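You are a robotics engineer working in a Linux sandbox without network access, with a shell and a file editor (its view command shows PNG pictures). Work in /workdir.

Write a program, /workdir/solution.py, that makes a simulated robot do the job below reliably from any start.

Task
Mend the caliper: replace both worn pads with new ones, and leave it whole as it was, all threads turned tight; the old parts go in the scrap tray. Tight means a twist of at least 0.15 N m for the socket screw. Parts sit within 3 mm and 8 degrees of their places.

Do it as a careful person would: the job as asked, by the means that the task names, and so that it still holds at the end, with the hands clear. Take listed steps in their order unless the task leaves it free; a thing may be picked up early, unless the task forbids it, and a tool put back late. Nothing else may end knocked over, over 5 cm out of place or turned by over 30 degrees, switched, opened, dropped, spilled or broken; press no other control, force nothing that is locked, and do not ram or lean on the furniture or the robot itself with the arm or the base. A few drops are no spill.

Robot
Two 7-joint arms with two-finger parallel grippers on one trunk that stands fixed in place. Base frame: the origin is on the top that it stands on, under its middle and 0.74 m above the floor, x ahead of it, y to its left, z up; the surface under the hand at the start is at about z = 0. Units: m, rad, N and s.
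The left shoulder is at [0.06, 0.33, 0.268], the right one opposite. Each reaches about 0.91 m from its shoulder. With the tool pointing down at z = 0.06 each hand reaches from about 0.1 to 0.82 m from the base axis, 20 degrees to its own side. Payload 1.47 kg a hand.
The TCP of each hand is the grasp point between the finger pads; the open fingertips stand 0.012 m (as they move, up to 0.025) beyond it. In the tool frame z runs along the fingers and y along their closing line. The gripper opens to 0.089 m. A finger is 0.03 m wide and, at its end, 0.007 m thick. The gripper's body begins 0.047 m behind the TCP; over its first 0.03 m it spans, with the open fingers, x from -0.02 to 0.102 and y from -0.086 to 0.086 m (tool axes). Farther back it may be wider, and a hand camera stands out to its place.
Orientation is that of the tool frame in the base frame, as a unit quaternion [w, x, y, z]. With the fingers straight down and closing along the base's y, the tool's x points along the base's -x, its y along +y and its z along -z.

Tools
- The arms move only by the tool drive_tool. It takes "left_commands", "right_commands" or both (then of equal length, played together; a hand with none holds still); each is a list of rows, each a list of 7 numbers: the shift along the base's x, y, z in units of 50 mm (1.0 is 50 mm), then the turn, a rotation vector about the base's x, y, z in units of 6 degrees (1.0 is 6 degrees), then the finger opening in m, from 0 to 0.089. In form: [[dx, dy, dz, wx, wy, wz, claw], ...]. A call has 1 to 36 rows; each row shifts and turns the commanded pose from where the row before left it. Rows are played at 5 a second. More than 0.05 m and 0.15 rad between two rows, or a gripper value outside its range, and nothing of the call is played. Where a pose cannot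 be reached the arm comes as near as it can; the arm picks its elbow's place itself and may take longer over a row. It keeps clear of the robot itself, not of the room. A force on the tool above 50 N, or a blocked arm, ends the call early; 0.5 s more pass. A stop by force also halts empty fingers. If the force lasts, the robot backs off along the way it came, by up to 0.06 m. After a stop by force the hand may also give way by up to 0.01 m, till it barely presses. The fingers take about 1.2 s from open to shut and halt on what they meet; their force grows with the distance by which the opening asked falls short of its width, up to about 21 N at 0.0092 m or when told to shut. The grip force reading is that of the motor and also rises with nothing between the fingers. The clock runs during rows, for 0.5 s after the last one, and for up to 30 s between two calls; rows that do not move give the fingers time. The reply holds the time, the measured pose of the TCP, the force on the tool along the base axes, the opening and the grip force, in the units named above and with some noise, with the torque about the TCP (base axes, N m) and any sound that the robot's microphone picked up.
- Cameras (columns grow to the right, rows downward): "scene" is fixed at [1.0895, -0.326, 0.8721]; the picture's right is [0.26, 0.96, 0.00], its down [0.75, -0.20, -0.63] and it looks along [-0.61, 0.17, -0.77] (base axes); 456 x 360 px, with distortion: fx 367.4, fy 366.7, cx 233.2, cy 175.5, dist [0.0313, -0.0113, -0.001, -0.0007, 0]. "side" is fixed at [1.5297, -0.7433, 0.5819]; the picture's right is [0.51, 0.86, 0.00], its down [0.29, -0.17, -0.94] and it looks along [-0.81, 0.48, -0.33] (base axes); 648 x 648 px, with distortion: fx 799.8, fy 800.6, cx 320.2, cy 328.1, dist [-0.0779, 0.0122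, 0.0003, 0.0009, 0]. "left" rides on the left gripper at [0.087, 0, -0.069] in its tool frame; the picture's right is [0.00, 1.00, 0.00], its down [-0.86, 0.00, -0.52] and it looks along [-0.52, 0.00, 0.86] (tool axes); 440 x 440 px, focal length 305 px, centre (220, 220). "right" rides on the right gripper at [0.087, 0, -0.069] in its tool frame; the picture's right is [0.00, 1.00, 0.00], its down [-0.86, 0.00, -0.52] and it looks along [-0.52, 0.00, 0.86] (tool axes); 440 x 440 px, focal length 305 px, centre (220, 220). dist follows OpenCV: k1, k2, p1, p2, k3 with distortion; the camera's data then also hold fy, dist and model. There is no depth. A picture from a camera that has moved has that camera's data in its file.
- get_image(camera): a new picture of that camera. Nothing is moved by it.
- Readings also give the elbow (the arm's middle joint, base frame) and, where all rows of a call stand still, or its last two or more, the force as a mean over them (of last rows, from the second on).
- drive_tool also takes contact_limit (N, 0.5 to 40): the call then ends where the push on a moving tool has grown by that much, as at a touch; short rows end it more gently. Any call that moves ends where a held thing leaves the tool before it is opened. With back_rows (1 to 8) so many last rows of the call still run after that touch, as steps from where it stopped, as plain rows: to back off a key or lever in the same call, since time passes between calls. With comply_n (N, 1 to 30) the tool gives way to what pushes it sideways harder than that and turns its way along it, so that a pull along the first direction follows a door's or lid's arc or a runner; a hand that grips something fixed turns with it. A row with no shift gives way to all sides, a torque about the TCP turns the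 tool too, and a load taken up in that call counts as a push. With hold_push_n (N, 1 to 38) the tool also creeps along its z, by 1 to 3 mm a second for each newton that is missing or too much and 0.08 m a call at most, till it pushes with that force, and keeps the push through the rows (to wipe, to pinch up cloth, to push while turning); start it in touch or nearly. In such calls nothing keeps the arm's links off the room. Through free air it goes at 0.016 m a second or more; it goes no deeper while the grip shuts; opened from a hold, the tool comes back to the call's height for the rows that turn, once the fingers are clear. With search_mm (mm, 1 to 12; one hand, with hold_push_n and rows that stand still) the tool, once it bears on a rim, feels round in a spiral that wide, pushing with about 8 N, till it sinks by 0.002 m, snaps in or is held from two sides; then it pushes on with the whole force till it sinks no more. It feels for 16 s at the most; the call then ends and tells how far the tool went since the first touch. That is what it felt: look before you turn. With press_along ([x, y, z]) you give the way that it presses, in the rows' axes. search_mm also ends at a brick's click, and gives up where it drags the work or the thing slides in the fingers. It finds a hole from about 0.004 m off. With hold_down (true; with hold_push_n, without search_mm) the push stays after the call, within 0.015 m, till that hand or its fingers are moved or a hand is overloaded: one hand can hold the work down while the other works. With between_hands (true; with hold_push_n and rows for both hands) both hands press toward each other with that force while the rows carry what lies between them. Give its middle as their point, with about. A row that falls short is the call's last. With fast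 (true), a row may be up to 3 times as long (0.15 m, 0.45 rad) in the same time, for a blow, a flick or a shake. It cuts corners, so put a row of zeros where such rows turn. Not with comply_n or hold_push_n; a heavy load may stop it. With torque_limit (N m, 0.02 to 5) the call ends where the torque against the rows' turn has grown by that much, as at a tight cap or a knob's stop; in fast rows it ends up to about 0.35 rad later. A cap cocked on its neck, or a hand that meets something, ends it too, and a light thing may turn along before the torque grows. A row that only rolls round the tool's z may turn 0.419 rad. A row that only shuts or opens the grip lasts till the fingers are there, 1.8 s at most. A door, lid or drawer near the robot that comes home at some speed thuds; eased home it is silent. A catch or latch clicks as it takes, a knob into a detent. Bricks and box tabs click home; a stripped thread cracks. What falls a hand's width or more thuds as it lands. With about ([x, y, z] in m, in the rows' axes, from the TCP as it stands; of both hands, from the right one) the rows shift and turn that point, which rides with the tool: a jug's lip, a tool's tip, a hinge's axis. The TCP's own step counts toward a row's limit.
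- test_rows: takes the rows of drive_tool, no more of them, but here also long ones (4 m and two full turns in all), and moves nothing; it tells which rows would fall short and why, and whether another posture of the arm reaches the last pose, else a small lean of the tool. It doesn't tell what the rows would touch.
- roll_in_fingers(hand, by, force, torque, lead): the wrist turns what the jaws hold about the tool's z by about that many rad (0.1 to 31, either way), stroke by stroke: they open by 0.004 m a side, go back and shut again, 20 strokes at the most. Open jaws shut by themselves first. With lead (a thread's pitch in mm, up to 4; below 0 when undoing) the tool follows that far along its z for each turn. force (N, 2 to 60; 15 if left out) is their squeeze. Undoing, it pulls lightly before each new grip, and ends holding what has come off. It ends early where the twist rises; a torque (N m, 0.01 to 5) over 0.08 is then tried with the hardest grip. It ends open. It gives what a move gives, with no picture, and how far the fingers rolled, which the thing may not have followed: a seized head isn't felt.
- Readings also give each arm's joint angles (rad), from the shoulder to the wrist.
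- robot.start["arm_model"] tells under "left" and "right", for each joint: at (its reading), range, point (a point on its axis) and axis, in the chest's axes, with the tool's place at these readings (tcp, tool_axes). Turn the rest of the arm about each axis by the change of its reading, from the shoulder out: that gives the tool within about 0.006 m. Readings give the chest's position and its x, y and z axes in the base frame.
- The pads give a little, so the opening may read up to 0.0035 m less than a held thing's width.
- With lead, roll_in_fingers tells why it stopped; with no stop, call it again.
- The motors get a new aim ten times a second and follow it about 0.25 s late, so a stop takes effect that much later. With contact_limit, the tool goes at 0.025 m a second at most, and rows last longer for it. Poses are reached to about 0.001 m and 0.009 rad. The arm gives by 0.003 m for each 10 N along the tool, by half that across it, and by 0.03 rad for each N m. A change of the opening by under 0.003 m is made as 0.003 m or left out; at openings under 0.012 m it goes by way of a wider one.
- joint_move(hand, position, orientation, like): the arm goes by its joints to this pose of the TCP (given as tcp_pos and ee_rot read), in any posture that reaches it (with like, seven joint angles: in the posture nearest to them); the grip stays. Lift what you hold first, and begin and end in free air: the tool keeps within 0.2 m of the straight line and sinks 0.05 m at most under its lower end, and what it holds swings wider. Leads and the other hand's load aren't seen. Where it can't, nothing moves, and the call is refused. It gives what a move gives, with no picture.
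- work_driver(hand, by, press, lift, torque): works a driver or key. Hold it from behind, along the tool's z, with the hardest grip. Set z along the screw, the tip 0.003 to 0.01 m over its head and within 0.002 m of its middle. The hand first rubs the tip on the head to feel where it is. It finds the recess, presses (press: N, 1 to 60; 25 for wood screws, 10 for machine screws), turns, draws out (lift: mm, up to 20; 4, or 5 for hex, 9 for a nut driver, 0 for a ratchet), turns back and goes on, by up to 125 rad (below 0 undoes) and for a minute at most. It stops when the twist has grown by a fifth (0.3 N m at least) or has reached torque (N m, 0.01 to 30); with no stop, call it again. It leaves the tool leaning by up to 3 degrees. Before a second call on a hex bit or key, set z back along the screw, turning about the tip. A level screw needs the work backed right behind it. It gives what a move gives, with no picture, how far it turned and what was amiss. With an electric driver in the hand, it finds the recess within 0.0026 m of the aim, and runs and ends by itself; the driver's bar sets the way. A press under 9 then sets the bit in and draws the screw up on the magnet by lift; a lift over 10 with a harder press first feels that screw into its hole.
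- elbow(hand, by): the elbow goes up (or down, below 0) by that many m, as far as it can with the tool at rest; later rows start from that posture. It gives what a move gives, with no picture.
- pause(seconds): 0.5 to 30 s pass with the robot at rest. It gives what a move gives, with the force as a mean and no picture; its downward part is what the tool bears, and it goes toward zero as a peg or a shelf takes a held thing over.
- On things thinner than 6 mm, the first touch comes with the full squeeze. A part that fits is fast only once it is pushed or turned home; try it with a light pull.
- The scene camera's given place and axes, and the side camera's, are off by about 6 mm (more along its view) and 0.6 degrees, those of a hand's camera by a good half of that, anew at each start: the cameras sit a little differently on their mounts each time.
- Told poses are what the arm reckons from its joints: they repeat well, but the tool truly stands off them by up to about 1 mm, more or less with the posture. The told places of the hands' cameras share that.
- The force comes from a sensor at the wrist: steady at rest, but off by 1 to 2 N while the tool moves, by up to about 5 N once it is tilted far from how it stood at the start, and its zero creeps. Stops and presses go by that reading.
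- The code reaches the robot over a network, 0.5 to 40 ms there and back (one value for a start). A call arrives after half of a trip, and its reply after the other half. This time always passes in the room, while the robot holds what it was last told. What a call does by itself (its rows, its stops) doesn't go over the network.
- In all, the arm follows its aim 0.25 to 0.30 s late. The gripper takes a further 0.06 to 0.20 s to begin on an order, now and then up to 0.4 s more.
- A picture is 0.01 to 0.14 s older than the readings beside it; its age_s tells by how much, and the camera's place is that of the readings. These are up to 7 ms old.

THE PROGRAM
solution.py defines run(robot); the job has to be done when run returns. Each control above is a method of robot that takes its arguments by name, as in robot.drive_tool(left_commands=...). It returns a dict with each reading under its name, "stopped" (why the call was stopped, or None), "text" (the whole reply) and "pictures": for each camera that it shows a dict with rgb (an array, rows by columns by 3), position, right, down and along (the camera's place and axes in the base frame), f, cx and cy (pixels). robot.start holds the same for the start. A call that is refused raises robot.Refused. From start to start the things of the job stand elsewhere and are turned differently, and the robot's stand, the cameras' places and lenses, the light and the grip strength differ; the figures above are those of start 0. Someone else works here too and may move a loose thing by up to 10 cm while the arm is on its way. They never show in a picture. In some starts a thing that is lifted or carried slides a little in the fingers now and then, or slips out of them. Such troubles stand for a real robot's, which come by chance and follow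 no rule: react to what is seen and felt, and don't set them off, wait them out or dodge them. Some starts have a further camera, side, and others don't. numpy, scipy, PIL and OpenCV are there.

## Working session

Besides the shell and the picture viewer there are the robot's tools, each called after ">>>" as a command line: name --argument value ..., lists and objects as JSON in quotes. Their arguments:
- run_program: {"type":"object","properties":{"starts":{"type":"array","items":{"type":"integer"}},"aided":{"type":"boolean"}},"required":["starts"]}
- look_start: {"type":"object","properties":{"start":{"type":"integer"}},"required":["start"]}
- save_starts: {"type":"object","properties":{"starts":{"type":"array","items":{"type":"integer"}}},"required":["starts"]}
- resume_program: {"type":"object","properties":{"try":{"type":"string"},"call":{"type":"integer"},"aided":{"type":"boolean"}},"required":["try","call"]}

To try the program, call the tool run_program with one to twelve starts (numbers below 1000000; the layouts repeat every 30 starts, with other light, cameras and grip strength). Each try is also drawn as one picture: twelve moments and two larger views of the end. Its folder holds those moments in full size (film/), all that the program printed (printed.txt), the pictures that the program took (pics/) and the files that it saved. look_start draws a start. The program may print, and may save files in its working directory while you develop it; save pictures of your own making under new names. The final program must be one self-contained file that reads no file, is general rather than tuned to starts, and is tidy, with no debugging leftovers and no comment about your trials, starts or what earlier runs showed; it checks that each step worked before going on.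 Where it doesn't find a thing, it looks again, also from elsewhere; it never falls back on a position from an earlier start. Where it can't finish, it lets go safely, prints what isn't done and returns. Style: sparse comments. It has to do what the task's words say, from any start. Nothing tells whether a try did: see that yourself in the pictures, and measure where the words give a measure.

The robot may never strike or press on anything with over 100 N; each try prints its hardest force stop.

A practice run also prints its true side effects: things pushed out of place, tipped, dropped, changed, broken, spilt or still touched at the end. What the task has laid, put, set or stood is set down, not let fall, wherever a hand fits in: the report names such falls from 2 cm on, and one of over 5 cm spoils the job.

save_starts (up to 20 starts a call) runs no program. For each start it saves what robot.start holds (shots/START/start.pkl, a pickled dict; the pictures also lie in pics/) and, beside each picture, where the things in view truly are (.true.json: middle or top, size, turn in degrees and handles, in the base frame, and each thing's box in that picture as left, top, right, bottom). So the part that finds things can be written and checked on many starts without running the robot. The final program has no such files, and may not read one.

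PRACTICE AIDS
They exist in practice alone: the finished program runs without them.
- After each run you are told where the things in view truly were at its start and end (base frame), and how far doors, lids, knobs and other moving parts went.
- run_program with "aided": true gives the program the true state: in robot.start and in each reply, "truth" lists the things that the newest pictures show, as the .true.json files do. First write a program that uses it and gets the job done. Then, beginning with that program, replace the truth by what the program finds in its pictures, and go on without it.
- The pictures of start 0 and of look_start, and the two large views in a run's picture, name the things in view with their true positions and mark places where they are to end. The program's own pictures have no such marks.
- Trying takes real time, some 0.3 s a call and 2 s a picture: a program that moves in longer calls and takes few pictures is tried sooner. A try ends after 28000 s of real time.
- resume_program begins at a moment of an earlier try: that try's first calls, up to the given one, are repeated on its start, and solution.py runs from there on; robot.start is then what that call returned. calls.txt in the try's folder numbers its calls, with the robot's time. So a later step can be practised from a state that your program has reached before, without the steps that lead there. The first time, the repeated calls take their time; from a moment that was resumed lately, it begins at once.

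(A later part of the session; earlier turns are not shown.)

```bash
cd /workdir && cat src/40_arm.py src/50_bench.py
```

```text
# ---------------------------------------------------------------- the arm

class Trouble(Exception):
    """A step did not work."""


class Stuck(Trouble):
    """A part does not come out of its place."""


class Unturned(Trouble):
    """A screw does not follow the key."""


OPEN = 0.089
ROBOT = [box(-55, 55, -55, 55, 0, 150), box(-70, 25, -25, 25, 150, 500), box(-140, 0, -25, 25, 500, 1000),
         box(-10, 130, 260, 400, 0, 330), box(-10, 130, -400, -260, 0, 330)]


def tip_at(opening):
    """How far the fingertips stand beyond the TCP."""
    return np.interp(opening, (0.025, 0.04, 0.06, 0.075, 0.089), (0.0253, 0.0243, 0.0214, 0.0177, 0.0125))


@cache
def hand_balls(opening):
    """Balls that fill the fingers, the gripper's body and the camera, in the tool frame."""
    side, tip = opening / 2 / MM, tip_at(opening) / MM
    finger = [(x, side + 3.3, tip - up, 3.2) for x in (-11.7, -6, 0, 6, 11.7) for up in (3.2, 8, 13)]
    finger += [(x, side + 6, tip - up, 6) for x in (-9, 0, 9) for up in (21, 29, 37)]
    finger += [(x, side + y, tip - up, r) for x in (-6, 6) for y, up, r in ((10, 46, 10), (17, 54, 10), (24, 62, 11))]
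    finger += [(0, side / 2 + 32, -60, 20), (0, 25, -85, 32)]
    body = [(0, 0, -125, 52), (0, 0, -175, 47), (83, 0, -82, 30), (60, 0, -110, 28)]
    return np.array(finger + [(x, -y, z, r) for x, y, z, r in finger] + body) * MM


def finger_boxes(opening):
    side, tip = opening / 2 / MM, tip_at(opening) / MM
    blocks = twinned('y', (-17, 17, side - 1.5, side + 9, tip - 45, tip + 1.5),
                     (-17, 17, side, side + 14, tip - 45, tip - 13), (-18, 18, side - 6, side + 40, -80, tip - 37))
    return [box(*b) for b in blocks]


def balls_at(T, balls):
    return np.c_[at(T, balls[:, :3]), balls[:, 3]]


class Arm:
    """One arm: its readings, its kinematics and its moves."""

    def __init__(self, robot, side):
        self.robot, self.side = robot, side
        model = robot.start['arm_model'][side]
        chest = pose(robot.start['chest position'], np.transpose(robot.start['chest axes']))
        self.zero, self.limits = np.array(model['at']), np.array(model['range'])
        self.points, self.axes = at(chest, model['point']), np.array(model['axis']) @ chest[:3, :3].T
        self.axes /= norm(self.axes, axis=1, keepdims=True)
        self.shoulder = self.points[1]
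        self.mount = np.eye(4)
        self.note(robot.start)
        self.home, self.aim, self.claw = self.pose, self.pose, OPEN

    def note(self, reply):
        def reading(name):
            return np.array(reply[f'{self.side}_{name}'], float)

        self.pose = pose(reading('tcp_pos'), Rotation.from_quat(np.roll(reading('ee_rot'), -1)).as_matrix())
        self.joints, self.opening = reading('joint angles'), float(reading('opening'))
        self.force = reading('mean force' if f'{self.side}_mean force' in reply else 'wrist_force')
        self.moment = reading('moment')
        self.stopped = reply['stopped']
        return reply

    def chain(self, joints):
        """The tool's pose and each joint's point and axis at these angles."""
        T, points, axes = np.eye(4), [], []
        for point, axis, angle in zip(self.points, self.axes, joints - self.zero):
            points.append(T[:3, :3] @ point + T[:3, 3])
            axes.append(T[:3, :3] @ axis)
            R = turn(axis * angle)
            T = T @ pose(point - R @ point, R)
        return T @ self.home, np.array(points), np.array(axes)

    def posture(self, T, seed=None, roll=2.7):
        """Joint angles for the pose T with the elbow up and room to every limit, or None."""
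        wrist = at(T, -0.247 * Z) - self.shoulder
        if norm(wrist) > 0.73:
            return None
        if seed is None:
            heading = np.arctan2(wrist[1], wrist[0]) * self.axes[0, 2]
            for bend in (0.8, -0.9):
                seed = np.array([heading, 2 * norm(wrist) - 0.8, 0, 3.4 - 2.8 * norm(wrist), 0, bend, 0])
                own, _, axes = self.chain(seed)
                seed[6] = yaw_of(inv(own) @ T) * (axes[6] @ own[:3, 2])
                joints = self.posture(T, seed, roll)
                if joints is not None:
                    break
            return joints
        joints = np.array(seed, float)
        for _ in range(30):
            own, points, axes = self.chain(joints)
            miss = gap_between(own, T) * [1, 1, 1, 0.3, 0.3, 0.3]
            J = np.vstack([np.cross(axes, own[:3, 3] - points).T, 0.3 * axes.T, 0.01 * np.eye(7)[2]])
            step = np.linalg.solve(J.T @ J + 1e-5 * np.eye(7), J.T @ np.r_[miss, -0.01 * joints[2]])
            joints += step / max(1, norm(step) / 0.5)
            if norm(step) < 0.005:
                break
        joints[6] = wrap(joints[6])
        lo, hi = self.limits.T + [[0.06], [-0.06]]
        good = norm(miss) < 0.002 and (joints > lo).all() and (joints < hi).all()
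        return joints if good and abs(joints[6]) < roll and joints[3] > 0.7 else None

    def link_balls(self, joints):
        tool, points, axes = self.chain(joints)
        wrist, flange = points[4], at(tool, -0.247 * Z)
        root = wrist - axes[4] * (axes[4] @ (wrist - points[3]))
        bracket = self.shoulder - np.sign(self.shoulder[1]) * axes[1] * 0.085
        out = (points[2] - self.shoulder) * 0.42
        way = [bracket, bracket + out, self.shoulder + out, points[2], points[3], root, wrist, flange]
        radii = (0.05, 0.05, 0.051, 0.078, 0.07, 0.058, 0.066)
        return tool, np.array([np.r_[a + (b - a) * k / 4, r] for a, b, r in zip(way, way[1:], radii) for k in range(5)])

    def jump(self, T, joints):
        """Goes by the joints to the pose T in the given posture."""
        middle = (self.joints + joints) / 2
        if norm(self.chain(middle)[0][:3, 3] - (self.pose + T)[:3, 3] / 2) > 0.17:
            self.jump(self.chain(middle)[0], middle)
            if self.stopped:
                return
        quaternion = np.roll(Rotation.from_matrix(T[:3, :3]).as_quat(), 1)
        try:
            self.note(self.robot.joint_move(hand=self.side, position=T[:3, 3].tolist(),
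                                            orientation=quaternion.tolist(), like=list(map(float, joints))))
            self.aim = self.pose if self.stopped else T
        except self.robot.Refused:
            way = [self.aim] + [self.chain(between)[0] for between in np.linspace(self.joints, joints, 12)[1:-1]] + [T]
            self.play([step for A, B in zip(way, way[1:]) for step in self.leg(A, B)])

    def play(self, steps, **options):
        """Plays steps, each a pose and an opening. True if nothing stopped them."""
        for first in range(0, len(steps), 36):
            poses, claws = zip(*steps[first:first + 36])
            rows = [(gap_between(A, B) / np.repeat([0.05, rad(6)], 3)).tolist() + [float(claw)]
                    for A, B, claw in zip((self.aim,) + poses, poses, claws)]
            self.note(self.robot.drive_tool(**{f'{self.side}_commands': rows}, **options))
            self.aim, self.claw = poses[-1], claws[-1]
            if self.stopped:
                self.aim = self.pose
                return False
        return True

    def leg(self, A, B, step=0.035, claw=None):
        """Steps on the straight way from A to B."""
        gap = gap_between(A, B)
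        count = int(np.ceil(max(norm(gap[:3]) / step, norm(gap[3:]) / 0.14, 1e-6) - 1e-9))
        return [(nudged(A, gap * k / count), self.claw if claw is None else claw) for k in range(1, count + 1)]

    def roll(self, A, angle, step=0.4):
        """Steps that turn A about the upright through its TCP."""
        count = int(np.ceil(abs(angle) / step))
        return [(nudged(A, np.r_[0, 0, 0, 0, 0, angle * k / count]), self.claw) for k in range(1, count + 1)]

    def move(self, T, step=0.035, claw=None, **options):
        return self.play(self.leg(self.aim, T, step, claw), **options)

    def grip(self, claw):
        return self.play([(self.aim, claw)] * 2)

    def rest(self):
        return self.play([(self.aim, self.claw)] * 3)

    def settle(self, T, point, within):
        """Trims the arm's pose until a point that rides with the tool is where T puts it."""
        for _ in range(4):
            miss = at(T, point) - at(self.pose, point)
            if norm(miss[:2]) < within or norm(miss) > 0.006:
                break
            trace('  settle', miss * 1000)
            self.aim = pose(at(self.pose, point) - at(self.aim, point)) @ self.aim
            self.play([(T, self.claw)] * 2)

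    def view(self):
        picture = self.robot.get_image(camera=self.side)['pictures'][self.side]
        return View(picture, self.mount, placed(self.pose, finger_boxes(self.opening)))

# ---------------------------------------------------------------- finding things and getting about

class Thing:
    def __init__(self, name, shape, T, base=None):
        self.name, self.shape, self.pose, self.base = name, shape, T, base
        self.lost = False
        self.seats = [(base, inv(base.pose) @ T)] if base else []

    def root(self):
        return self.base.root() if self.base else self


def filled(shape, part, seats):
    for T in seats:
        shape = shape.joined(part, T)
    return shape


# how each thing looks at the start: shape, then the tint, height and width of its boldest patch, and its symmetry
FIRST_LOOKS = {
    'caliper': (CALIPER.joined(filled(BAR, SCREW, SCREWS_IN_BAR), BAR_SEAT), 'red', 0.08, 0.16, 180),
    'leaflet': (LEAFLET, 'red', 0.1, 0.3, 360),
    'tray': (TRAY, 'orange', 0.01, 0.17, 90),
    'holder': (HOLDER.joined(KEY, KEY_IN_HOLDER), 'yellow', 0.092, 0.05, 360),
    'rack': (filled(RACK, NEW_PAD, PADS_IN_RACK), 'blue', 0.05, 0.09, 360),
}
CAMERA_IN_TOOL = pose((0.087, 0, -0.069), turn(Y * -0.545) @ turn(Z * np.pi / 2))


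class Bench:
    """What is known of the things on the bench, and the ways to look at them and to move among them."""

    def __init__(self, robot):
        self.robot = robot
        self.arms = [Arm(robot, side) for side in ('left', 'right')]
        self.things, self.far, self.near = {}, [], []
        self.held, self.hold, self.grasp = None, None, None

    def add(self, name, shape, T, base=None):
        self.things[name] = Thing(name, shape, base.pose @ T if base else T, base)
        return self.things[name]

    def shift(self, thing, T):
        """Gives a thing a new pose; what sits in it goes along."""
        for other in self.things.values():
            if other.base is thing:
                self.shift(other, T @ inv(thing.pose) @ other.pose)
        thing.pose = T

    def boxes(self, *skip):
        """The boxes of all things but those to skip, the held one where the hand has it."""
        if self.held:
            self.held.pose = self.arm.pose @ self.hold
        return [b for t in self.things.values() if t not in skip and not t.lost for b in placed(t.pose, t.shape.boxes)]

    def obstacles(self):
        leaflet, bar = self.things.get('leaflet'), self.things.get('bar')
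        wide = placed(leaflet.pose, leaflet.shape.boxes) if leaflet else [box(215, 1100, -900, 900, 0, 270)]
        heads = placed(bar.pose, LOOSE_HEADS) if bar and not bar.base and bar is not self.held else []
        return self.boxes(self.held, leaflet) + grown(wide, 0.008) + heads + [box(-500, 1500, -1200, 1200, -100, 0)]

    def room(self, postures, opening, loaded=False):
        """The least gap between the arm, in any of the postures, and what stands around it."""
        hand = hand_balls(opening)
        if loaded and self.held:
            load = at(self.hold, self.held.shape.edges[::3, :3])
            hand = np.vstack([hand, np.c_[load, np.full(len(load), 0.004)]])
        tools, links = zip(*map(self.arm.link_balls, postures))
        hands, links = np.vstack([balls_at(T, hand) for T in tools]), np.vstack(links)
        return min(clearance(np.vstack([hands, links]), self.obstacles() + ROBOT[:3]), clearance(hands, ROBOT[3:]))

    def stations(self, T, joints):
        """Poses over T, each with its posture, from which a swing may start or at which it may end."""
        found = [(0, T, joints)]
        inward = (self.arm.shoulder - T[:3, 3]) * [1, 1, 0]
        for rise in (0.04, 0.08, 0.13, 0.2):
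            for pull in (0, 0.4, 0.8):
                A = pose(Z * rise + inward / norm(inward) * rise * pull) @ T
                posture = self.arm.posture(A, joints, 3.0)
                if posture is not None:
                    found.append((rise, A, posture))
                    break
        return found

    def route(self, T, opening):
        """A way to T: the pose to rise to, then the pose and posture to swing to. None if there is no clear one."""
        arm = self.arm
        goal = arm.posture(T, roll=2.9)
        if goal is None or self.room([goal], opening) < -0.004:
            return None
        if np.abs(goal - arm.joints).max() < 0.3 and self.room(np.linspace(arm.joints, goal, 4)[1:], opening, True) > 0:
            return arm.aim, None, None
        best = np.clip(self.room([arm.joints, goal], opening, True), -0.015, 0) - 0.002, None
        ends = itertools.product(self.stations(arm.aim, arm.joints), self.stations(T, goal))
        for (_, A, first), (_, B, last) in sorted(ends, key=lambda pair: pair[0][0] + pair[1][0]):
            swing = np.linspace(first, last, 24)
            heights = [arm.chain(joints)[0][2, 3] for joints in swing]
            if min(heights) > min(A[2, 3], B[2, 3]) - 0.04:
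                room = self.room(np.vstack([swing, (arm.joints + first) / 2, (last + goal) / 2]), opening, True)
                if room > best[0] + 0.001:
                    best = room, (A, B, last)
                if room > 0.012:
                    break
        return best[1]

    def travel(self, T, claw=None, route=None):
        """Takes the hand to T through free air: straight if that is near, else up, across by the joints and down."""
        arm = self.arm
        route = route or self.route(T, max(arm.opening, claw or 0))
        if route is None:
            raise Trouble('there is no clear way for the arm')
        A, B, last = route
        if A is not arm.aim:
            arm.move(A)
            self.check_move()
        if B is not None:
            arm.jump(B, last)
            self.check_move()
        if B is not T or claw not in (None, arm.claw):
            arm.move(T, claw=claw)
            self.check_move()
        if norm(arm.pose[:3, 3] - T[:3, 3]) > 0.008:
            arm.aim = arm.pose
            raise Trouble('the arm fell short of its place')

    def approach(self, T, by, claw=None):
        """Moves straight to T if that is close, else travels to the pose by first."""
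        gap = gap_between(self.arm.aim, T)
        if norm(gap[:2]) > 0.04 or abs(gap[2]) > 0.07 or norm(gap[3:]) > 0.25:
            self.travel(by, claw)
        if norm(gap_between(self.arm.aim, T) / spread_of(1, 1, 1, 1, 1, 1)) > 1:
            self.arm.move(T)
            self.check_move()

    def rise(self, height, step=0.035):
        """Takes the hand straight up to that height, if it is lower."""
        if height > self.arm.aim[2, 3]:
            self.arm.move(raised(self.arm.aim, height - self.arm.aim[2, 3]), step)
            self.check_move()

    def lose(self, part, reason):
        part.base, part.lost = None, True
        raise Trouble(f'the {part.name} {reason}')

    def check_hold(self):
        arm, part = self.arm, self.held
        if part and (arm.opening < max(self.grasp.width - 0.0045, MM) or 'left the tool' in (arm.stopped or '')):
            part.pose, self.held = arm.pose @ self.hold, None
            self.lose(part, 'has slipped out of the fingers')

    def check_move(self):
        self.check_hold()
        if self.arm.stopped:
            raise Trouble(f'the arm was stopped: {self.arm.stopped}')

    def look(self, target, distance, avoid=()):
        """A picture of a point from that distance, from a bearing unlike those of the views to avoid."""
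        choices = []
        for yaw, tilt in itertools.product(rad(np.arange(0, 360, 30)), rad((0, 15, 30, -15))):
            T = flat(0, 0, yaw) @ DOWN @ spin(Y * tilt)
            camera = T @ CAMERA_IN_TOOL
            T = pose(target - at(camera, np.array([0, -0.12, 1]) * distance)) @ T
            joints = self.arm.posture(T)
            if joints is not None:
                alike = sum(max(camera[:3, 0] @ view.camera[:3, 0], 0) for view in avoid)
                choices.append((0.3 * np.abs(joints - self.arm.joints).max() + abs(tilt - 0.3) + 2 * alike, T, joints))
        for _, T, joints in sorted(choices, key=lambda choice: choice[0]):
            route = self.room([joints], self.arm.opening, True) > 0.015 and self.route(T, self.arm.opening)
            if route:
                self.travel(T, route=route)
                return self.arm.view()
        return None

    def fixed_views(self):
        names = [name for name in self.robot.start['pictures'] if name not in ('left', 'right')]
        return [View(self.robot.get_image(camera=name)['pictures'][name]) for name in names]

    def guesses(self, name, views):
        """Poses on the bench that a thing may have, each with its score, the best first."""
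        shape, tint, height, width, period = FIRST_LOOKS[name]
        step = max(0.009, width / 18)
        region = (self.things['caliper'].pose[:2, 3], 0.55) if self.things else ((0.6, 0), 0.8)
        found = []
        for x, y in likely_spots(views, tint, height, width, *region):
            _, T = scan(shape, yawed(flat(x, y, 0), np.arange(0, period, 12)),
                        grid(X, Y, max(0.045, width * 0.45), step), views, blur=step)
            found.append(scan(shape, yawed(T, np.arange(-9, 10, 3)), grid(X, Y, 0.016, 0.004), views, blur=0.006))
        return sorted(found, key=lambda pair: -pair[0])

    def find_caliper(self):
        """Finds the caliper, picks the arm for it and parks the other one."""
        self.far = [View(picture) for picture in self.robot.start['pictures'].values()]
        for self.arm in self.arms:
            self.rise(0.42)
        score, T = self.guesses('caliper', self.far)[0]
        if score < 0.55:
            for self.arm in self.arms:
                self.far += filter(None, [self.look(np.array([0.45, self.arm.shoulder[1] * 0.8, 0]), 0.55)])
                self.park()
            self.far += self.fixed_views()
            score, T = self.guesses('caliper', self.far)[0]
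        if score < 0.4:
            raise Trouble('the caliper is not to be seen')
        self.add('caliper', CALIPER, T)
        self.arm, worker = sorted(self.arms, key=lambda arm: -norm(arm.shoulder - T[:3, 3]))
        self.park()
        self.arm = worker

    def overviews(self):
        """Yields the sets of views to search in: first those at hand, then more from round the caliper."""
        for k, (x, y) in enumerate(((0, 0), (0.27, 0), (-0.27, 0), (0, 0.27), (0, -0.27), (0.3, 0.25), (-0.3, -0.25))):
            if k >= len(self.near):
                self.near.append(self.look(at(self.things['caliper'].pose, (x, y, 0)), 0.55, [*filter(None, self.near)]))
                self.far += self.fixed_views() if k == 0 else []
            if k == len(self.near) - 1:
                yield [*filter(None, self.near)]
                yield [*filter(None, self.near)] + self.far

    def find_leaflet(self):
        for views in self.overviews():
            score, T = self.guesses('leaflet', views)[0]
            trace('leaflet', len(views), score, T[:2, 3], np.degrees(yaw_of(T)))
            if score > 0.6:
                return self.add('leaflet', LEAFLET, T)
        raise Trouble('the leaflet is not to be seen')

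    def find(self, name):
        """Tries the likely places of a thing, each with a look from close by."""
        shape, tried = FIRST_LOOKS[name][0], []
        for views in self.overviews():
            for score, T in self.guesses(name, views):
                if score < 0.5 or any(norm(T[:3, 3] - other) < 0.05 for other in tried):
                    continue
                tried.append(T[:3, 3])
                view = self.look(T[:3, 3], 0.33)
                if view:
                    _, T = search(shape, yawed(T, np.arange(0, 360, 10)), [view], 0.06, self.boxes())
                    fits = [sight(shape, way, view, STANDING, self.boxes()) for way in yawed(T, (0, 180))]
                    T, share = max(fits, key=lambda fit: fit[1])
                    trace('find', name, len(views), score, tried[-1], [round(float(f[1]), 2) for f in fits], T[:2, 3], np.degrees(yaw_of(T)))
                    if share > 0.55:
                        return self.add(name, shape, T)
        raise Trouble(f'the {name} is not to be seen')

    def park(self):
        side = np.sign(self.arm.shoulder[1])
        T = flat(0.2, side * 0.64, np.pi + side * 1.15, 0.45) @ DOWN
        if norm(self.arm.pose[:3, 3] - T[:3, 3]) > 0.2:
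            self.arm.jump(T, self.arm.posture(T))
            self.check_move()

    def calibrate(self):
        """Finds how the hand camera sits on its mount, from views of the caliper all round."""
        caliper, arm = self.things['caliper'], self.arm
        heading = np.arctan2(*(caliper.pose[:3, 3] - arm.shoulder)[1::-1])
        for height in (0.24, 0.22):
            way = 1 if arm.joints[6] * arm.axes[6, 2] > 0 else -1
            poses = [pose(caliper.pose[:3, 3]) @ flat(0, 0, heading) @ flat(0, y, np.pi + way * angle, height) @ DOWN
                     for y, angle in ((-0.04, 2.1), (0.04, 0.7), (-0.04, -0.7), (0.04, -2.1))]
            self.travel(poses[0])
            views = [arm.view()]
            for T in poses[1:]:
                steps = arm.roll(arm.aim, gap_between(arm.aim, T)[5])
                arm.play(steps + arm.leg(steps[-1][0], T) + [(T, arm.claw)])
                self.check_move()
                views.append(arm.view())
            result = mount_from(FIRST_LOOKS['caliper'][0], caliper.pose, views)
            if result:
                arm.mount, caliper.pose = result
                return
        raise Trouble('the hand camera could not be gauged')
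```

```bash
cd /workdir && cat src/60_handling.py src/65_keeping.py
```

```text
# ---------------------------------------------------------------- picking and placing

Grip = namedtuple('Grip', 'tool point width claw cost')
HOVER, NEAR = 0.09, 0.032
IN_PLACE = spread_of(1.5, 1.5, 0.4, 0.1, 0.1, 0.7)
FUMBLES = np.array([(0, 0, 0), (0, 0, 0), (1, 0, 0), (-1, 0, 0), (0, 1, 0), (0, -1, 0),
                    (1, 1, 0), (-1, -1, 0), (1, -1, 0), (-1, 1, 0)]) * 1.2 * MM


def grips(height, closing, width, depth, leans, cost=0.0):
    """Grips round a point on a part's z, closing along its 'x' or 'y', leaning about the closing line."""
    found = []
    for flip, lean in itertools.product((0, np.pi), sorted({s * rad(a) for a in leans for s in (-1, 1)})):
        tip = (depth - 4 * abs(np.sin(lean))) * MM
        tool = (flat(0, 0, flip + (closing == 'x') * np.pi / 2, height * MM) @ DOWN @ spin(Y * lean)
                @ pose((0.0108 * np.sin(lean), 0, tip - tip_at(width * MM))))
        found.append(Grip(tool, Z * height * MM, width * MM, (width + 9) * MM, cost + abs(lean) + 2 * lean ** 2))
    return found


PAD_GRIPS = grips(61, 'x', 30, 6.5, (0, 10, 20, 30, 45)) + grips(62, 'y', 5, 6.5, (0, 8, 15, 23, 32, 42), 0.6)
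GRIPS = {
    BAR: grips(13, 'x', 24, 8, (0, 10, 20)),
    SPRING: grips(11, 'x', 35, 7, (0, 10, 20, 45)) + grips(12, 'y', 10.5, 6.5, (0, 10), 0.6),
    WORN_PAD: PAD_GRIPS,
    NEW_PAD: PAD_GRIPS,
    KEY: grips(85, 'y', 18, 21, (0, 10, 20)),
    SCREW: grips(4, 'x', 13, 3, (0, 10, 20)) + grips(4, 'y', 13, 3, (0, 10, 20)),
}


def over(T, height):
    """The tool pose T drawn back upward, square to its closing line."""
    way = Z - T[:3, 1] * T[2, 1]
    return pose(way / norm(way) * height) @ T


class Handler(Bench):
    """Takes parts and sets them down, looking before each touch."""

    def locate(self, thing, view):
        """Finds a thing again in a fresh picture, and looks further if it has been moved. True if it had been."""
        before = thing.pose
        if thing.name == 'caliper':
            T, share = sight(thing.shape, before, view, IN_PLACE, self.boxes(thing))
            if share > 0.4:
                self.shift(thing, T)
            return False
        carried = [t for t in self.things.values() if t.base is thing and t.shape is not WORN_PAD]
        shape, others = thing.shape, self.boxes(thing, *carried)
        for part in carried:
            shape = shape.joined(part.shape, inv(before) @ part.pose)
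        T, share = sight(shape, before, view, STANDING, others)
        trace('locate', thing.name, share, gap_between(before, T))
        views = [view]
        while share < 0.55:
            turns = np.arange(-40, 41, 8) if len(views) < 3 else np.arange(0, 360, 8)
            _, T = search(shape, yawed(before, turns), views[-2:], 0.125, others)
            T, share = refine(shape, T, views[-1:], STANDING, others)
            trace('searched', thing.name, share, gap_between(before, T))
            if share < 0.55:
                self.rise(0.2)
                view = self.look(before[:3, 3], 0.33, views) if len(views) < 4 else None
                if view is None and thing.shape in GRIPS:
                    self.lose(thing, 'is not where it was')
                if view is None:
                    raise Trouble(f'the {thing.name} is not to be found')
                views.append(view)
        for twin in self.things.values():
            if twin is not thing and twin.shape is thing.shape and norm((twin.pose - T)[:3, 3]) < 0.01:
                twin.pose = before
        self.shift(thing, T)
        moved = gap_between(before, T)
        return norm(moved[:3]) > 0.025 or norm(moved[3:]) > 0.2

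    def reaches(self, T, grip):
        """How awkward it is to come down to the tool pose T with this grip; None if that can't be done."""
        balls = np.vstack([hand_balls(grip.claw), hand_balls(grip.width + MM)])
        if T[2, 2] > -0.4 or (balls[:, :3] @ T[2, :3] - balls[:, 3]).min() < -T[2, 3]:
            return None
        low = self.arm.posture(T)
        high = None if low is None else self.arm.posture(over(T, HOVER), low)
        if high is None:
            return None
        hands = np.vstack([balls_at(over(T, h), balls) for h in (0, 0.008, 0.02, 0.045, HOVER)])
        links = np.vstack([self.arm.link_balls(joints)[1] for joints in (low, high)])
        if min(clearance(np.vstack([hands, links]), self.obstacles() + ROBOT[:3]), clearance(hands, ROBOT[3:])) < 0:
            return None
        both = np.array([low, high])
        strains = [0.95 - both[:, 3].min(), 2 * (both[:, 3].max() - 2.75), np.abs(both[:, 4]).max() - 1,
                   -0.6 - both[:, 5].min(), -1.5 * (T[2, 0] + 0.2)]
        return 0.05 * low[6] ** 2 + np.maximum(strains, 0).sum()

    def plan(self, part, places, choice):
        """The best grip that suits the part where it is and at one of the places (cost, pose), with that place."""
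        start, best = part.pose, (np.inf, None, None)
        starts = [(grip, 0 if part is self.held else self.reaches(start @ grip.tool, grip)) for grip in choice]
        pairs = [(grip.cost + effort + cost, grip, T) for grip, effort in starts if effort is not None
                 for cost, T in places]
        for cost, grip, T in sorted(pairs, key=lambda pair: pair[0]):
            if cost >= best[0]:
                break
            cost += 0.5 * max((T @ grip.tool - grip.tool)[2, 2], 0)
            if cost < best[0]:
                part.pose = T
                effort = self.reaches(T @ grip.tool, grip)
                if effort is not None and cost + effort < best[0]:
                    best = cost + effort, grip, T
        part.pose = start
        return best[1:]

    def inspect(self, part, view):
        """Finds a part in a fresh picture. True if it is not where it was thought to be."""
        if part.base is None:
            return self.locate(part, view)
        if self.locate(part.root(), view):
            return True
        T, share = sight(part.shape, part.pose, view, spread_of(1.2, 1.2, 0.5, 1, 0.5, 1), self.boxes(part))
        trace('inspect', part.name, share, gap_between(part.pose, T))
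        if share < 0.3:
            self.lose(part, 'is not in its place')
        if share > 0.45:
            part.pose = T
        return False

    def take(self, part, places, choice=None):
        """Picks a part up with a grip that suits one of the places, and gives that place."""
        arm, choice = self.arm, GRIPS[part.shape] if choice is None else choice
        for _ in range(5):
            grip, place = self.plan(part, places(), choice)
            if grip is None:
                raise Trouble(f'no grip suits the {part.name}')
            trace('take', part.name, grip.width, np.round(grip.tool[:3, 2], 2), place[:3, 3])
            self.travel(over(part.pose @ grip.tool, HOVER), grip.claw)
            for height in (HOVER,) if part.root().name == 'caliper' else (HOVER, NEAR):
                T = part.pose @ grip.tool
                if height < HOVER:
                    self.approach(over(T, height), over(T, HOVER), grip.claw)
                if self.inspect(part, arm.view()):
                    break
            else:
                if self.pinch(part.pose @ grip.tool, grip):
                    self.lift(part, grip)
                    return place
                choice = [other._replace(cost=other.cost + 0.6 * (other is grip)) for other in choice]
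            self.rise(T[2, 3] + HOVER)
        self.lose(part, 'could not be gripped')

    def pinch(self, T, grip):
        """Comes down to the tool pose T and shuts the fingers. True if they then stand at the grip's width."""
        arm = self.arm
        self.approach(over(T, NEAR), over(T, HOVER), grip.claw)
        arm.settle(over(T, NEAR), Z * 0.02, 0.6 * MM)
        there = arm.move(T, 0.004, contact_limit=7)
        if not there and norm(gap_between(arm.pose, T)[:3]) < 1.8 * MM:
            there = arm.move(over(arm.pose, MM))
        if there and arm.grip(0) and -0.004 < arm.opening - grip.width < 0.002:
            return True
        trace('missed', arm.stopped, arm.opening, gap_between(arm.pose, T), arm.force)
        arm.grip(grip.claw)
        arm.move(over(T, NEAR))
        return False

    def lift(self, part, grip):
        arm = self.arm
        seen = inv(arm.pose) @ part.pose
        slide = gap_between(inv(grip.tool), seen)
        self.held, self.hold, self.grasp = part, nudged(inv(grip.tool), slide * [1, 0, 1, 0, 1, 0]), grip
        start = arm.aim
        trace('gripped', arm.opening, slide, arm.force)
        if not arm.move(raised(start, 0.028), 0.004, contact_limit=12):
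            trace('lift stopped', arm.stopped, arm.force)
            self.check_hold()
            arm.move(start, 0.004, contact_limit=12)
            self.release(part.base)
            raise Stuck(f'the {part.name} does not come free')
        part.base = None
        arm.move(raised(start, HOVER), 0.021)
        self.check_move()

    def gauge(self, view):
        """Looks whether the part has slid in the fingers, and if so how it lies now. True if it has swung far."""
        arm, part, point = self.arm, self.held, self.grasp.point
        T = arm.pose @ self.hold
        across = arm.pose[:3, 1]
        along = np.cross(across, Z) / norm(np.cross(across, Z))
        axes = pose(at(T, point), np.c_[along, across, np.cross(along, across)])
        fitted, share = refine(part.shape, T, [view], spread_of(0.4, 0.3, 1.5, 0.4, 1, 0.4), axes=axes)
        to_beat = share + 0.08
        for swing in sorted(range(-80, 81, 4), key=abs):
            if share > 0.74 or swing == -16 and share > 0.58:
                break
            _, slid = scan(part.shape, [axes @ spin(Y * rad(swing)) @ inv(axes) @ T],
                           grid(along, Z, 0.0075, 0.75 * MM) - Z * 0.003, [view], blur=0.5 * MM)
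            slid, better = refine(part.shape, slid, [view], spread_of(1.5, 0.5, 1.5, 0.7, 2, 0.7), axes=axes)
            if better > to_beat:
                trace('gauge wide', swing, share, better, gap_between(T, slid))
                fitted, share, to_beat = slid, better, better + 0.03
        swung = norm(gap_between(T, fitted)[3:]) > 0.09
        change = gap_between(inv(axes) @ T, inv(axes) @ fitted)
        trace('gauge', part.name, share, change, arm.opening)
        if share > 0.4 and (np.abs(change) > spread_of(1.5, 1.5, 1.5, 1.5, 1.2, 1.5)).any():
            trace('SLID')
            self.hold = inv(arm.pose) @ fitted
        return share > 0.4 and swung

    def tool_for(self, target):
        """The tool pose that brings the held part to target, if the arm has room there."""
        T = target @ inv(self.hold)
        joints = self.arm.posture(T, roll=2.9)
        if joints is None or self.room([joints], self.arm.opening) < -0.002:
            raise Trouble(f'there is no room to set the {self.held.name} down as it is held')
        return T

    def lower(self, target, entry):
        """Brings the held part down to target by feel, from entry above it. Gives how far short it stopped."""
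        arm = self.arm
        T = self.tool_for(target)
        self.approach(raised(T, entry), raised(T, entry + 0.012))
        arm.settle(raised(T, entry), self.hold[:3, 3], 0.45 * MM)
        if self.held.shape is BAR and target[2, 3] > 0.1:
            # the loose screws tug at the bar as they find their holes, so it passes that height briskly
            arm.move(raised(T, 0.0035))
        marks = [(entry - 0.012, 0.0015), (0.006, 0.004), (-0.004, 0.001)] if entry > 0.025 else [(-0.004, 0.001)]
        steps, last = [], arm.aim
        for height, step in marks:
            steps += arm.leg(last, raised(T, height), step)
            last = raised(T, height)
        arm.play(steps, contact_limit=5)
        self.check_hold()
        short = (arm.pose @ self.hold)[2, 3] - target[2, 3]
        trace('lowered', self.held.name, short, arm.stopped, arm.force, gap_between(target, arm.pose @ self.hold))
        return short

    def release(self, base):
        arm, part = self.arm, self.held
        part.pose, part.base, self.held = arm.pose @ self.hold, base, None
        arm.grip(self.grasp.claw)
        arm.play(arm.leg(arm.aim, raised(arm.aim, 0.02), 0.01) + arm.leg(raised(arm.aim, 0.02), raised(arm.aim, HOVER)))
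        self.check_move()
        if base and base.shape is CALIPER:
            self.inspect(part, arm.view())

    def put(self, base, place, entry, slack):
        """Sets the held part down at a place in base's frame, or on the bench if there is no base."""
        arm, part = self.arm, self.held
        part.seats[1:] = [(base, place)] if base else part.seats[1:]
        for attempt, offset in enumerate(FUMBLES):
            for _ in range(3):
                self.travel(raised(self.tool_for(base.pose @ place if base else place), entry + 0.012))
                view = arm.view()
                swung = self.gauge(view)
                if base and base.shape is TRAY:
                    place, swung = pose(place[:3, 3], (inv(base.pose) @ arm.pose @ self.hold)[:3, :3]), False
                if not swung and not (base and self.locate(base, view)):
                    break
            target = (base.pose @ place if base else place) @ pose(offset)
            short = self.lower(target, entry)
            if short < slack and (not base or part.shape is BAR):
                self.hold = inv(arm.pose) @ raised(arm.pose @ self.hold, -short)
            if short < slack and (part.shape is not KEY or not base or attempt > 2 or not self.locate(base, arm.view())):
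                return self.release(base)
            self.rise((target @ inv(self.hold))[2, 3] + entry + 0.012, 0.01)
        raise Trouble(f'the {part.name} does not go into its place')

# ---------------------------------------------------------------- parts that have gone astray

# pairs of faces to pinch: their middle (mm), the axis across them, their distance (mm) and a cost
PAD_FACES = [((0, 0, 61), 0, 30, 0.2), ((0, 0, 61), 1, 5, 0.5), ((0, 0, 34), 2, 68, 0),
             ((-33, 0, 26), 2, 52, 0.5), ((33, 0, 26), 2, 52, 0.5)]
FACES = {
    NEW_PAD: PAD_FACES + [((0, 9, 40), 0, 84, 0)],
    WORN_PAD: PAD_FACES,
    KEY: [((0, 0, 85), 0, 70, 0), ((0, 0, 85), 1, 18, 0), ((0, 0, 85), 2, 20, 0.3)],
    SPRING: [((0, 0, 11), 0, 35, 0), ((0, 0, 12), 1, 10.5, 0.3), ((0, 0, 0.4), 0, 80, 0.3)],
    BAR: [((0, 0, 10), 0, 24, 0)],
    SCREW: [((0, 0, 4), 0, 13, 0), ((0, 0, 4), 1, 13, 0), ((0, 0, -15), 0, 8, 3), ((0, 0, -15), 1, 8, 3)],
}
# the ways to lie, as degrees about x from upright, those nearest to upright first
RESTS = {NEW_PAD: (-90, 90), WORN_PAD: (-90, 90), KEY: (86, 180), SPRING: (0, 90, 180), BAR: (0, 90, 180),
         SCREW: (83, 180)}


class Keeper(Handler):
    """Finds parts that were dropped or knocked, and gives each part a safe place."""

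    def free_places(self, part, angle=0):
        """Places on the bench in the midst of the other things and clear of them, each with a cost."""
        centre, cell = self.things['caliper'].pose[:3, 3] * [1, 1, 0], 0.005

        def cells(points):
            return np.clip((points - centre)[..., :2] / cell + 150, 0, 299).astype(np.int32)

        prints = [cells(at(B, CORNERS * half)) for B, half in self.boxes(part)]
        free = cv2.fillConvexPoly(np.zeros((300, 300), np.uint8), cv2.convexHull(np.vstack(prints)), 1)
        free = cv2.dilate(free, np.ones((7, 7)))
        for corners in prints + [cells(at(B, CORNERS * half)) for B, half in ROBOT]:
            cv2.fillConvexPoly(free, cv2.convexHull(corners), 0)
        gaps = cv2.distanceTransform(free, cv2.DIST_L2, 5) * cell
        spots, places = centre + grid(X, Y, 0.4, 0.02), []
        for swing in rad(np.arange(-180, 180, 30)):
            T = flat(0, 0, yaw_of(part.pose) + swing) @ part.shape.lying(angle)
            under = cells(spots[:, None] + at(T, part.shape.edges[::4, :3]))
            gap = gaps[under[..., 1], under[..., 0]].min(1)
            costs = norm(spots - centre, axis=1) + 12 * np.maximum(0.05 - gap, 0) + 0.05 * abs(swing)
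            places += [(costs[k], pose(spots[k]) @ T) for k in np.argsort(costs)[:25] if gap[k] > 0.015]
        return places

    def tray_places(self, tilts):
        """Ways to rest a pad on its lower edge in the tray, tilted so far that it lies down gently."""
        tray = self.things['tray']
        others = [at(t.pose, t.shape.middle) for t in self.things.values() if t.base is tray]
        places = []
        for quarter, face, tilt, back in itertools.product(range(4), (0, 1), tilts, (-0.068, -0.034, 0)):
            foot = tray.pose @ flat(0, 0, quarter * np.pi / 2, 0.004) @ pose((0, back, 0))
            middle = at(foot, Y * 0.034)
            stacked = any(norm((middle - other)[:2]) < 0.062 for other in others)
            T = foot @ pose(Z * (0.003 + 0.003 * (1 - face) + 0.01 * stacked)) @ spin(X * -rad(tilt))
            cost = max(56 - tilt, 0) / 40 + 0.5 * stacked + 0.4 * (back == -0.034)
            places.append((cost, T @ flat(0, 0, face * np.pi)))
        return places

    def pad_seats(self, pad, base, seats):
        """Those of the seats in base that hold no other pad."""
        pads = [t for t in self.things.values() if t.shape in (NEW_PAD, WORN_PAD) and t is not pad and t.base is base]
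        return [seat for seat in seats if all(norm((base.pose @ seat - t.pose)[:3, 3]) > 0.025 for t in pads)]

    def homes(self, part):
        """Where a part may wait: places (cost, pose) by the thing that takes it there, or None for the bench."""
        caliper, tray, holder, rack = (self.things[name] for name in ('caliper', 'tray', 'holder', 'rack'))
        if part.shape is WORN_PAD:
            return {tray: self.tray_places((90, 75, 56, 40, 20))}
        if part.shape is KEY:
            angles = np.arange(0, 360, 30)
            return {holder: list(zip(2.0 * (angles % 180 > 0), yawed(holder.pose @ KEY_IN_HOLDER, angles)))}
        if part.shape is SCREW:
            return {caliper: [(0, T) for T in yawed(caliper.pose @ part.seats[0][1], np.arange(0, 360, 30))]}
        if part.shape is NEW_PAD:
            slots = PADS_IN_RACK + [spin(Z * np.pi) @ T for T in PADS_IN_RACK]
            return {base: [(0, base.pose @ T) for T in self.pad_seats(part, base, seats)]
                    for base, seats in ((caliper, NEW_PAD_SEATS), (rack, slots))}
        return {None: self.free_places(part)[::4]}

    def stops(self, part):
        """Places to lay a part down another way round, best where the hand can then lean in from its top end."""
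        places = []
        for k, angle in enumerate(RESTS[part.shape]):
            for cost, T in self.free_places(part, angle)[::5] if angle else ():
                top, heading = at(T, np.array(FACES[part.shape][0][0]) * MM), np.arctan2(T[1, 2], T[0, 2])
                tool = flat(*top[:2], heading, 0.03) @ DOWN @ spin(Y * rad(58)) @ pose(Z * -0.02)
                if norm(gap_between(part.pose, T)[3:]) > 1:
                    cramped = self.reaches(tool, GRIPS[part.shape][0]) is None
                    places.append((cost + 6 + 6 * k + 2 * cramped, T))
        return places

    def set_down(self, base, places):
        """Sets the held part down at the best of the places that its grip allows. True if there was one."""
        entry = 0.054 if base and base.shape is CALIPER else 0.037 if base else 0.02
        to_base = inv(base.pose) if base else np.eye(4)
        for _ in range(3):
            hold = self.hold
            place = self.plan(self.held, places, [self.grasp._replace(tool=inv(hold))])[1]
            if place is None:
                break
            try:
                self.put(base, to_base @ place, entry, 0.008 if base else 0.014)
                return True
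            except Trouble as trouble:
                trace('set_down', trouble)
                if not self.held:
                    raise
                self.rise(0.2, 0.01)
            if self.hold is hold:
                break
        return False

    def bring_home(self, part):
        """Sets the held part down where it may wait or, if the grip does not allow that, on the bench."""
        if any(self.set_down(*home) for home in self.homes(part).items()) or self.set_down(None, self.stops(part)):
            return
        if any(self.set_down(None, self.free_places(part, angle)[::4]) for angle in (-60, 60, -30, 30, 0)):
            self.lose(part, 'had to be left to tip over')
        raise Trouble(f'there is no room to set the {part.name} down')

    def pinches(self, part):
        """Grips for a part however it lies: on each pair of its faces, as deep as the fingers get there."""
        found, obstacles = [], self.obstacles()
        for point, axis, width, cost in FACES[part.shape]:
            point, width = np.array(point) * MM, width * MM
            claw = min(width + 0.009, OPEN)
            for way, lean, aside in itertools.product((1, -1), rad((0, -30, 30, -42, 42, -54, 54, -64, 64)),
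                                                      (0, -7, 7, -11, 11, -13.5, 13.5)):
                y = way * part.pose[:3, axis]
                if abs(y[2]) > 0.65:
                    break
                x = np.cross(y, -Z) / norm(np.cross(y, -Z))
                tips = pose(at(part.pose, point), np.c_[x, y, np.cross(x, y)]) @ spin(Y * lean) @ pose(X * aside * MM)
                depths = (depth for depth in (8, 5, 3, 1.5, 0) if clearance(
                    balls_at(tips @ pose(Z * (depth * MM - tip_at(claw))), hand_balls(claw)), obstacles) > 0.4 * MM)
                for depth in itertools.islice(depths, 2):
                    tool = inv(part.pose) @ tips @ pose(Z * (depth * MM - tip_at(width)))
                    effort = cost + 0.15 * (8 - depth) + 0.003 * aside ** 2 + 0.3 * abs(lean)
                    found.append(Grip(tool, point, width, claw, effort))
        return found

    def ground(self, points):
        """How high the known things reach over each point."""
        boxes = self.boxes(self.things['leaflet'])
        local, halves = in_boxes(boxes, points)
        tops = np.array([B[2, 3] + np.abs(B[2, :3]) @ half for B, half in boxes])
        return ((np.abs(local[:, :2]) < halves[:, :2]).all(1) * tops[:, None]).max(0)

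    def spot(self, part, centre, span, views):
        """The best fit of a part in one of its seats or lying near centre: its merit, edge share, pose and base."""
        shape, others = part.shape, self.boxes()
        twins = [b for t in self.things.values() if t.shape is shape and not t.lost for b in placed(t.pose, shape.boxes)]
        views = [view.without(grown(twins, MM)) for view in views]
        bare = [view.without(grown(others, 2 * MM)) for view in views]
        shifts = grid(X, Y, span, 0.006)
        shifts[:, 2] = self.ground(centre + shifts)
        starts = [scan(shape, [part.pose], np.outer(np.arange(0, 0.2, 0.003), -Z), views, blur=4 * MM)[1]]
        fits = [(0, 0, part.pose, None)]

        def note(T, share, level, base=None):
            points = at(T, shape.edges[:, :3])
            gap = clearance(np.c_[points, np.zeros(len(points))], others)
            if base or min(gap, points[:, 2].min()) > -0.003 and (level or gap < 0.006):
                score = scan(shape, [T], np.zeros((1, 3)), views, others, MM)[0]
                fits.append((score + share + 0.05 * bool(base) - 0.2 * (not level), share, T, base))

        for angle, on_bench in itertools.product(RESTS[shape], (True, False)):
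            some = shifts[(shifts[:, 2] == 0) == on_bench]
            if len(some):
                poses = [T @ shape.lying(angle) for T in yawed(pose(centre), np.arange(0, 360, 12))]
                starts.append(scan(shape, poses, some, bare if on_bench else views, blur=4 * MM)[1])
                _, T = search(shape, starts[-1:], views, 0.006, others)
                note(*refine(shape, T, views, STANDING, others), on_bench)
        for start in starts:
            note(*climb(shape, start, views, others), False)
        for base, seat in part.seats:
            note(*refine(shape, base.pose @ seat, views, spread_of(1.5, 1.5, 0.7, 2, 0.7, 1.5), others), True, base)
        trace('spot', part.name, [(round(float(f[0]), 2), round(float(f[1]), 2)) for f in fits])
        return max(fits, key=lambda fit: fit[0])

    def views_of(self, point, distance):
        views = []
        for _ in range(3):
            views += filter(None, [self.look(point, distance, views)])
        return views

    def hunt(self, part):
        """Looks for a lost part from several sides, first where it was last and then all round."""
        last, best = at(part.pose, part.shape.middle) * [1, 1, 0], (0.9, 0, None, None)
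        self.arm.grip(OPEN)
        for shift in sorted(grid(X, Y, 0.18, 0.18), key=norm):
            merit, _, T, _ = self.spot(part, last + shift, 0.15, self.views_of(last + shift + Z * 0.03, 0.32))
            if merit > 0.75:
                middle = at(T, part.shape.middle)
                fit = self.spot(part, middle * [1, 1, 0], 0.084, self.views_of(middle, 0.22))
                best = max(best, fit, key=lambda fit: fit[0])
                trace('hunt', part.name, fit[0], fit[1], fit[3] and fit[3].name, at(fit[2], part.shape.middle), np.round(fit[2][:3, :3].T, 2).tolist())
            if best[0] > 1.25:
                break
        if best[2] is None:
            raise Trouble(f'the {part.name} is lost')
        part.pose, part.base, part.lost = best[2], best[3], False

    def recover(self):
        """Sets down what the hand holds, finds what is lost and stands up what has fallen over."""
        self.rise(0.2, 0.01)
        tray = self.things['tray']
        for part in sorted(self.things.values(), key=lambda part: part is not self.held):
            if part.lost:
                self.hunt(part)
                if part.shape is WORN_PAD and np.abs(at(inv(tray.pose) @ part.pose, part.shape.middle)).max() < 0.07:
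                    part.base = tray
            for _ in range(4):
                if part is not self.held:
                    if part.base or upright(part.pose):
                        break
                    # a pad swings down in the fingers, so any grip that could stand it up will do
                    swings = self.free_places(part)[::8] if part.shape is NEW_PAD else []
                    self.take(part, lambda: sum(self.homes(part).values(), self.stops(part) + swings), self.pinches(part))
                    self.gauge(self.arm.view())
                self.bring_home(part)
```

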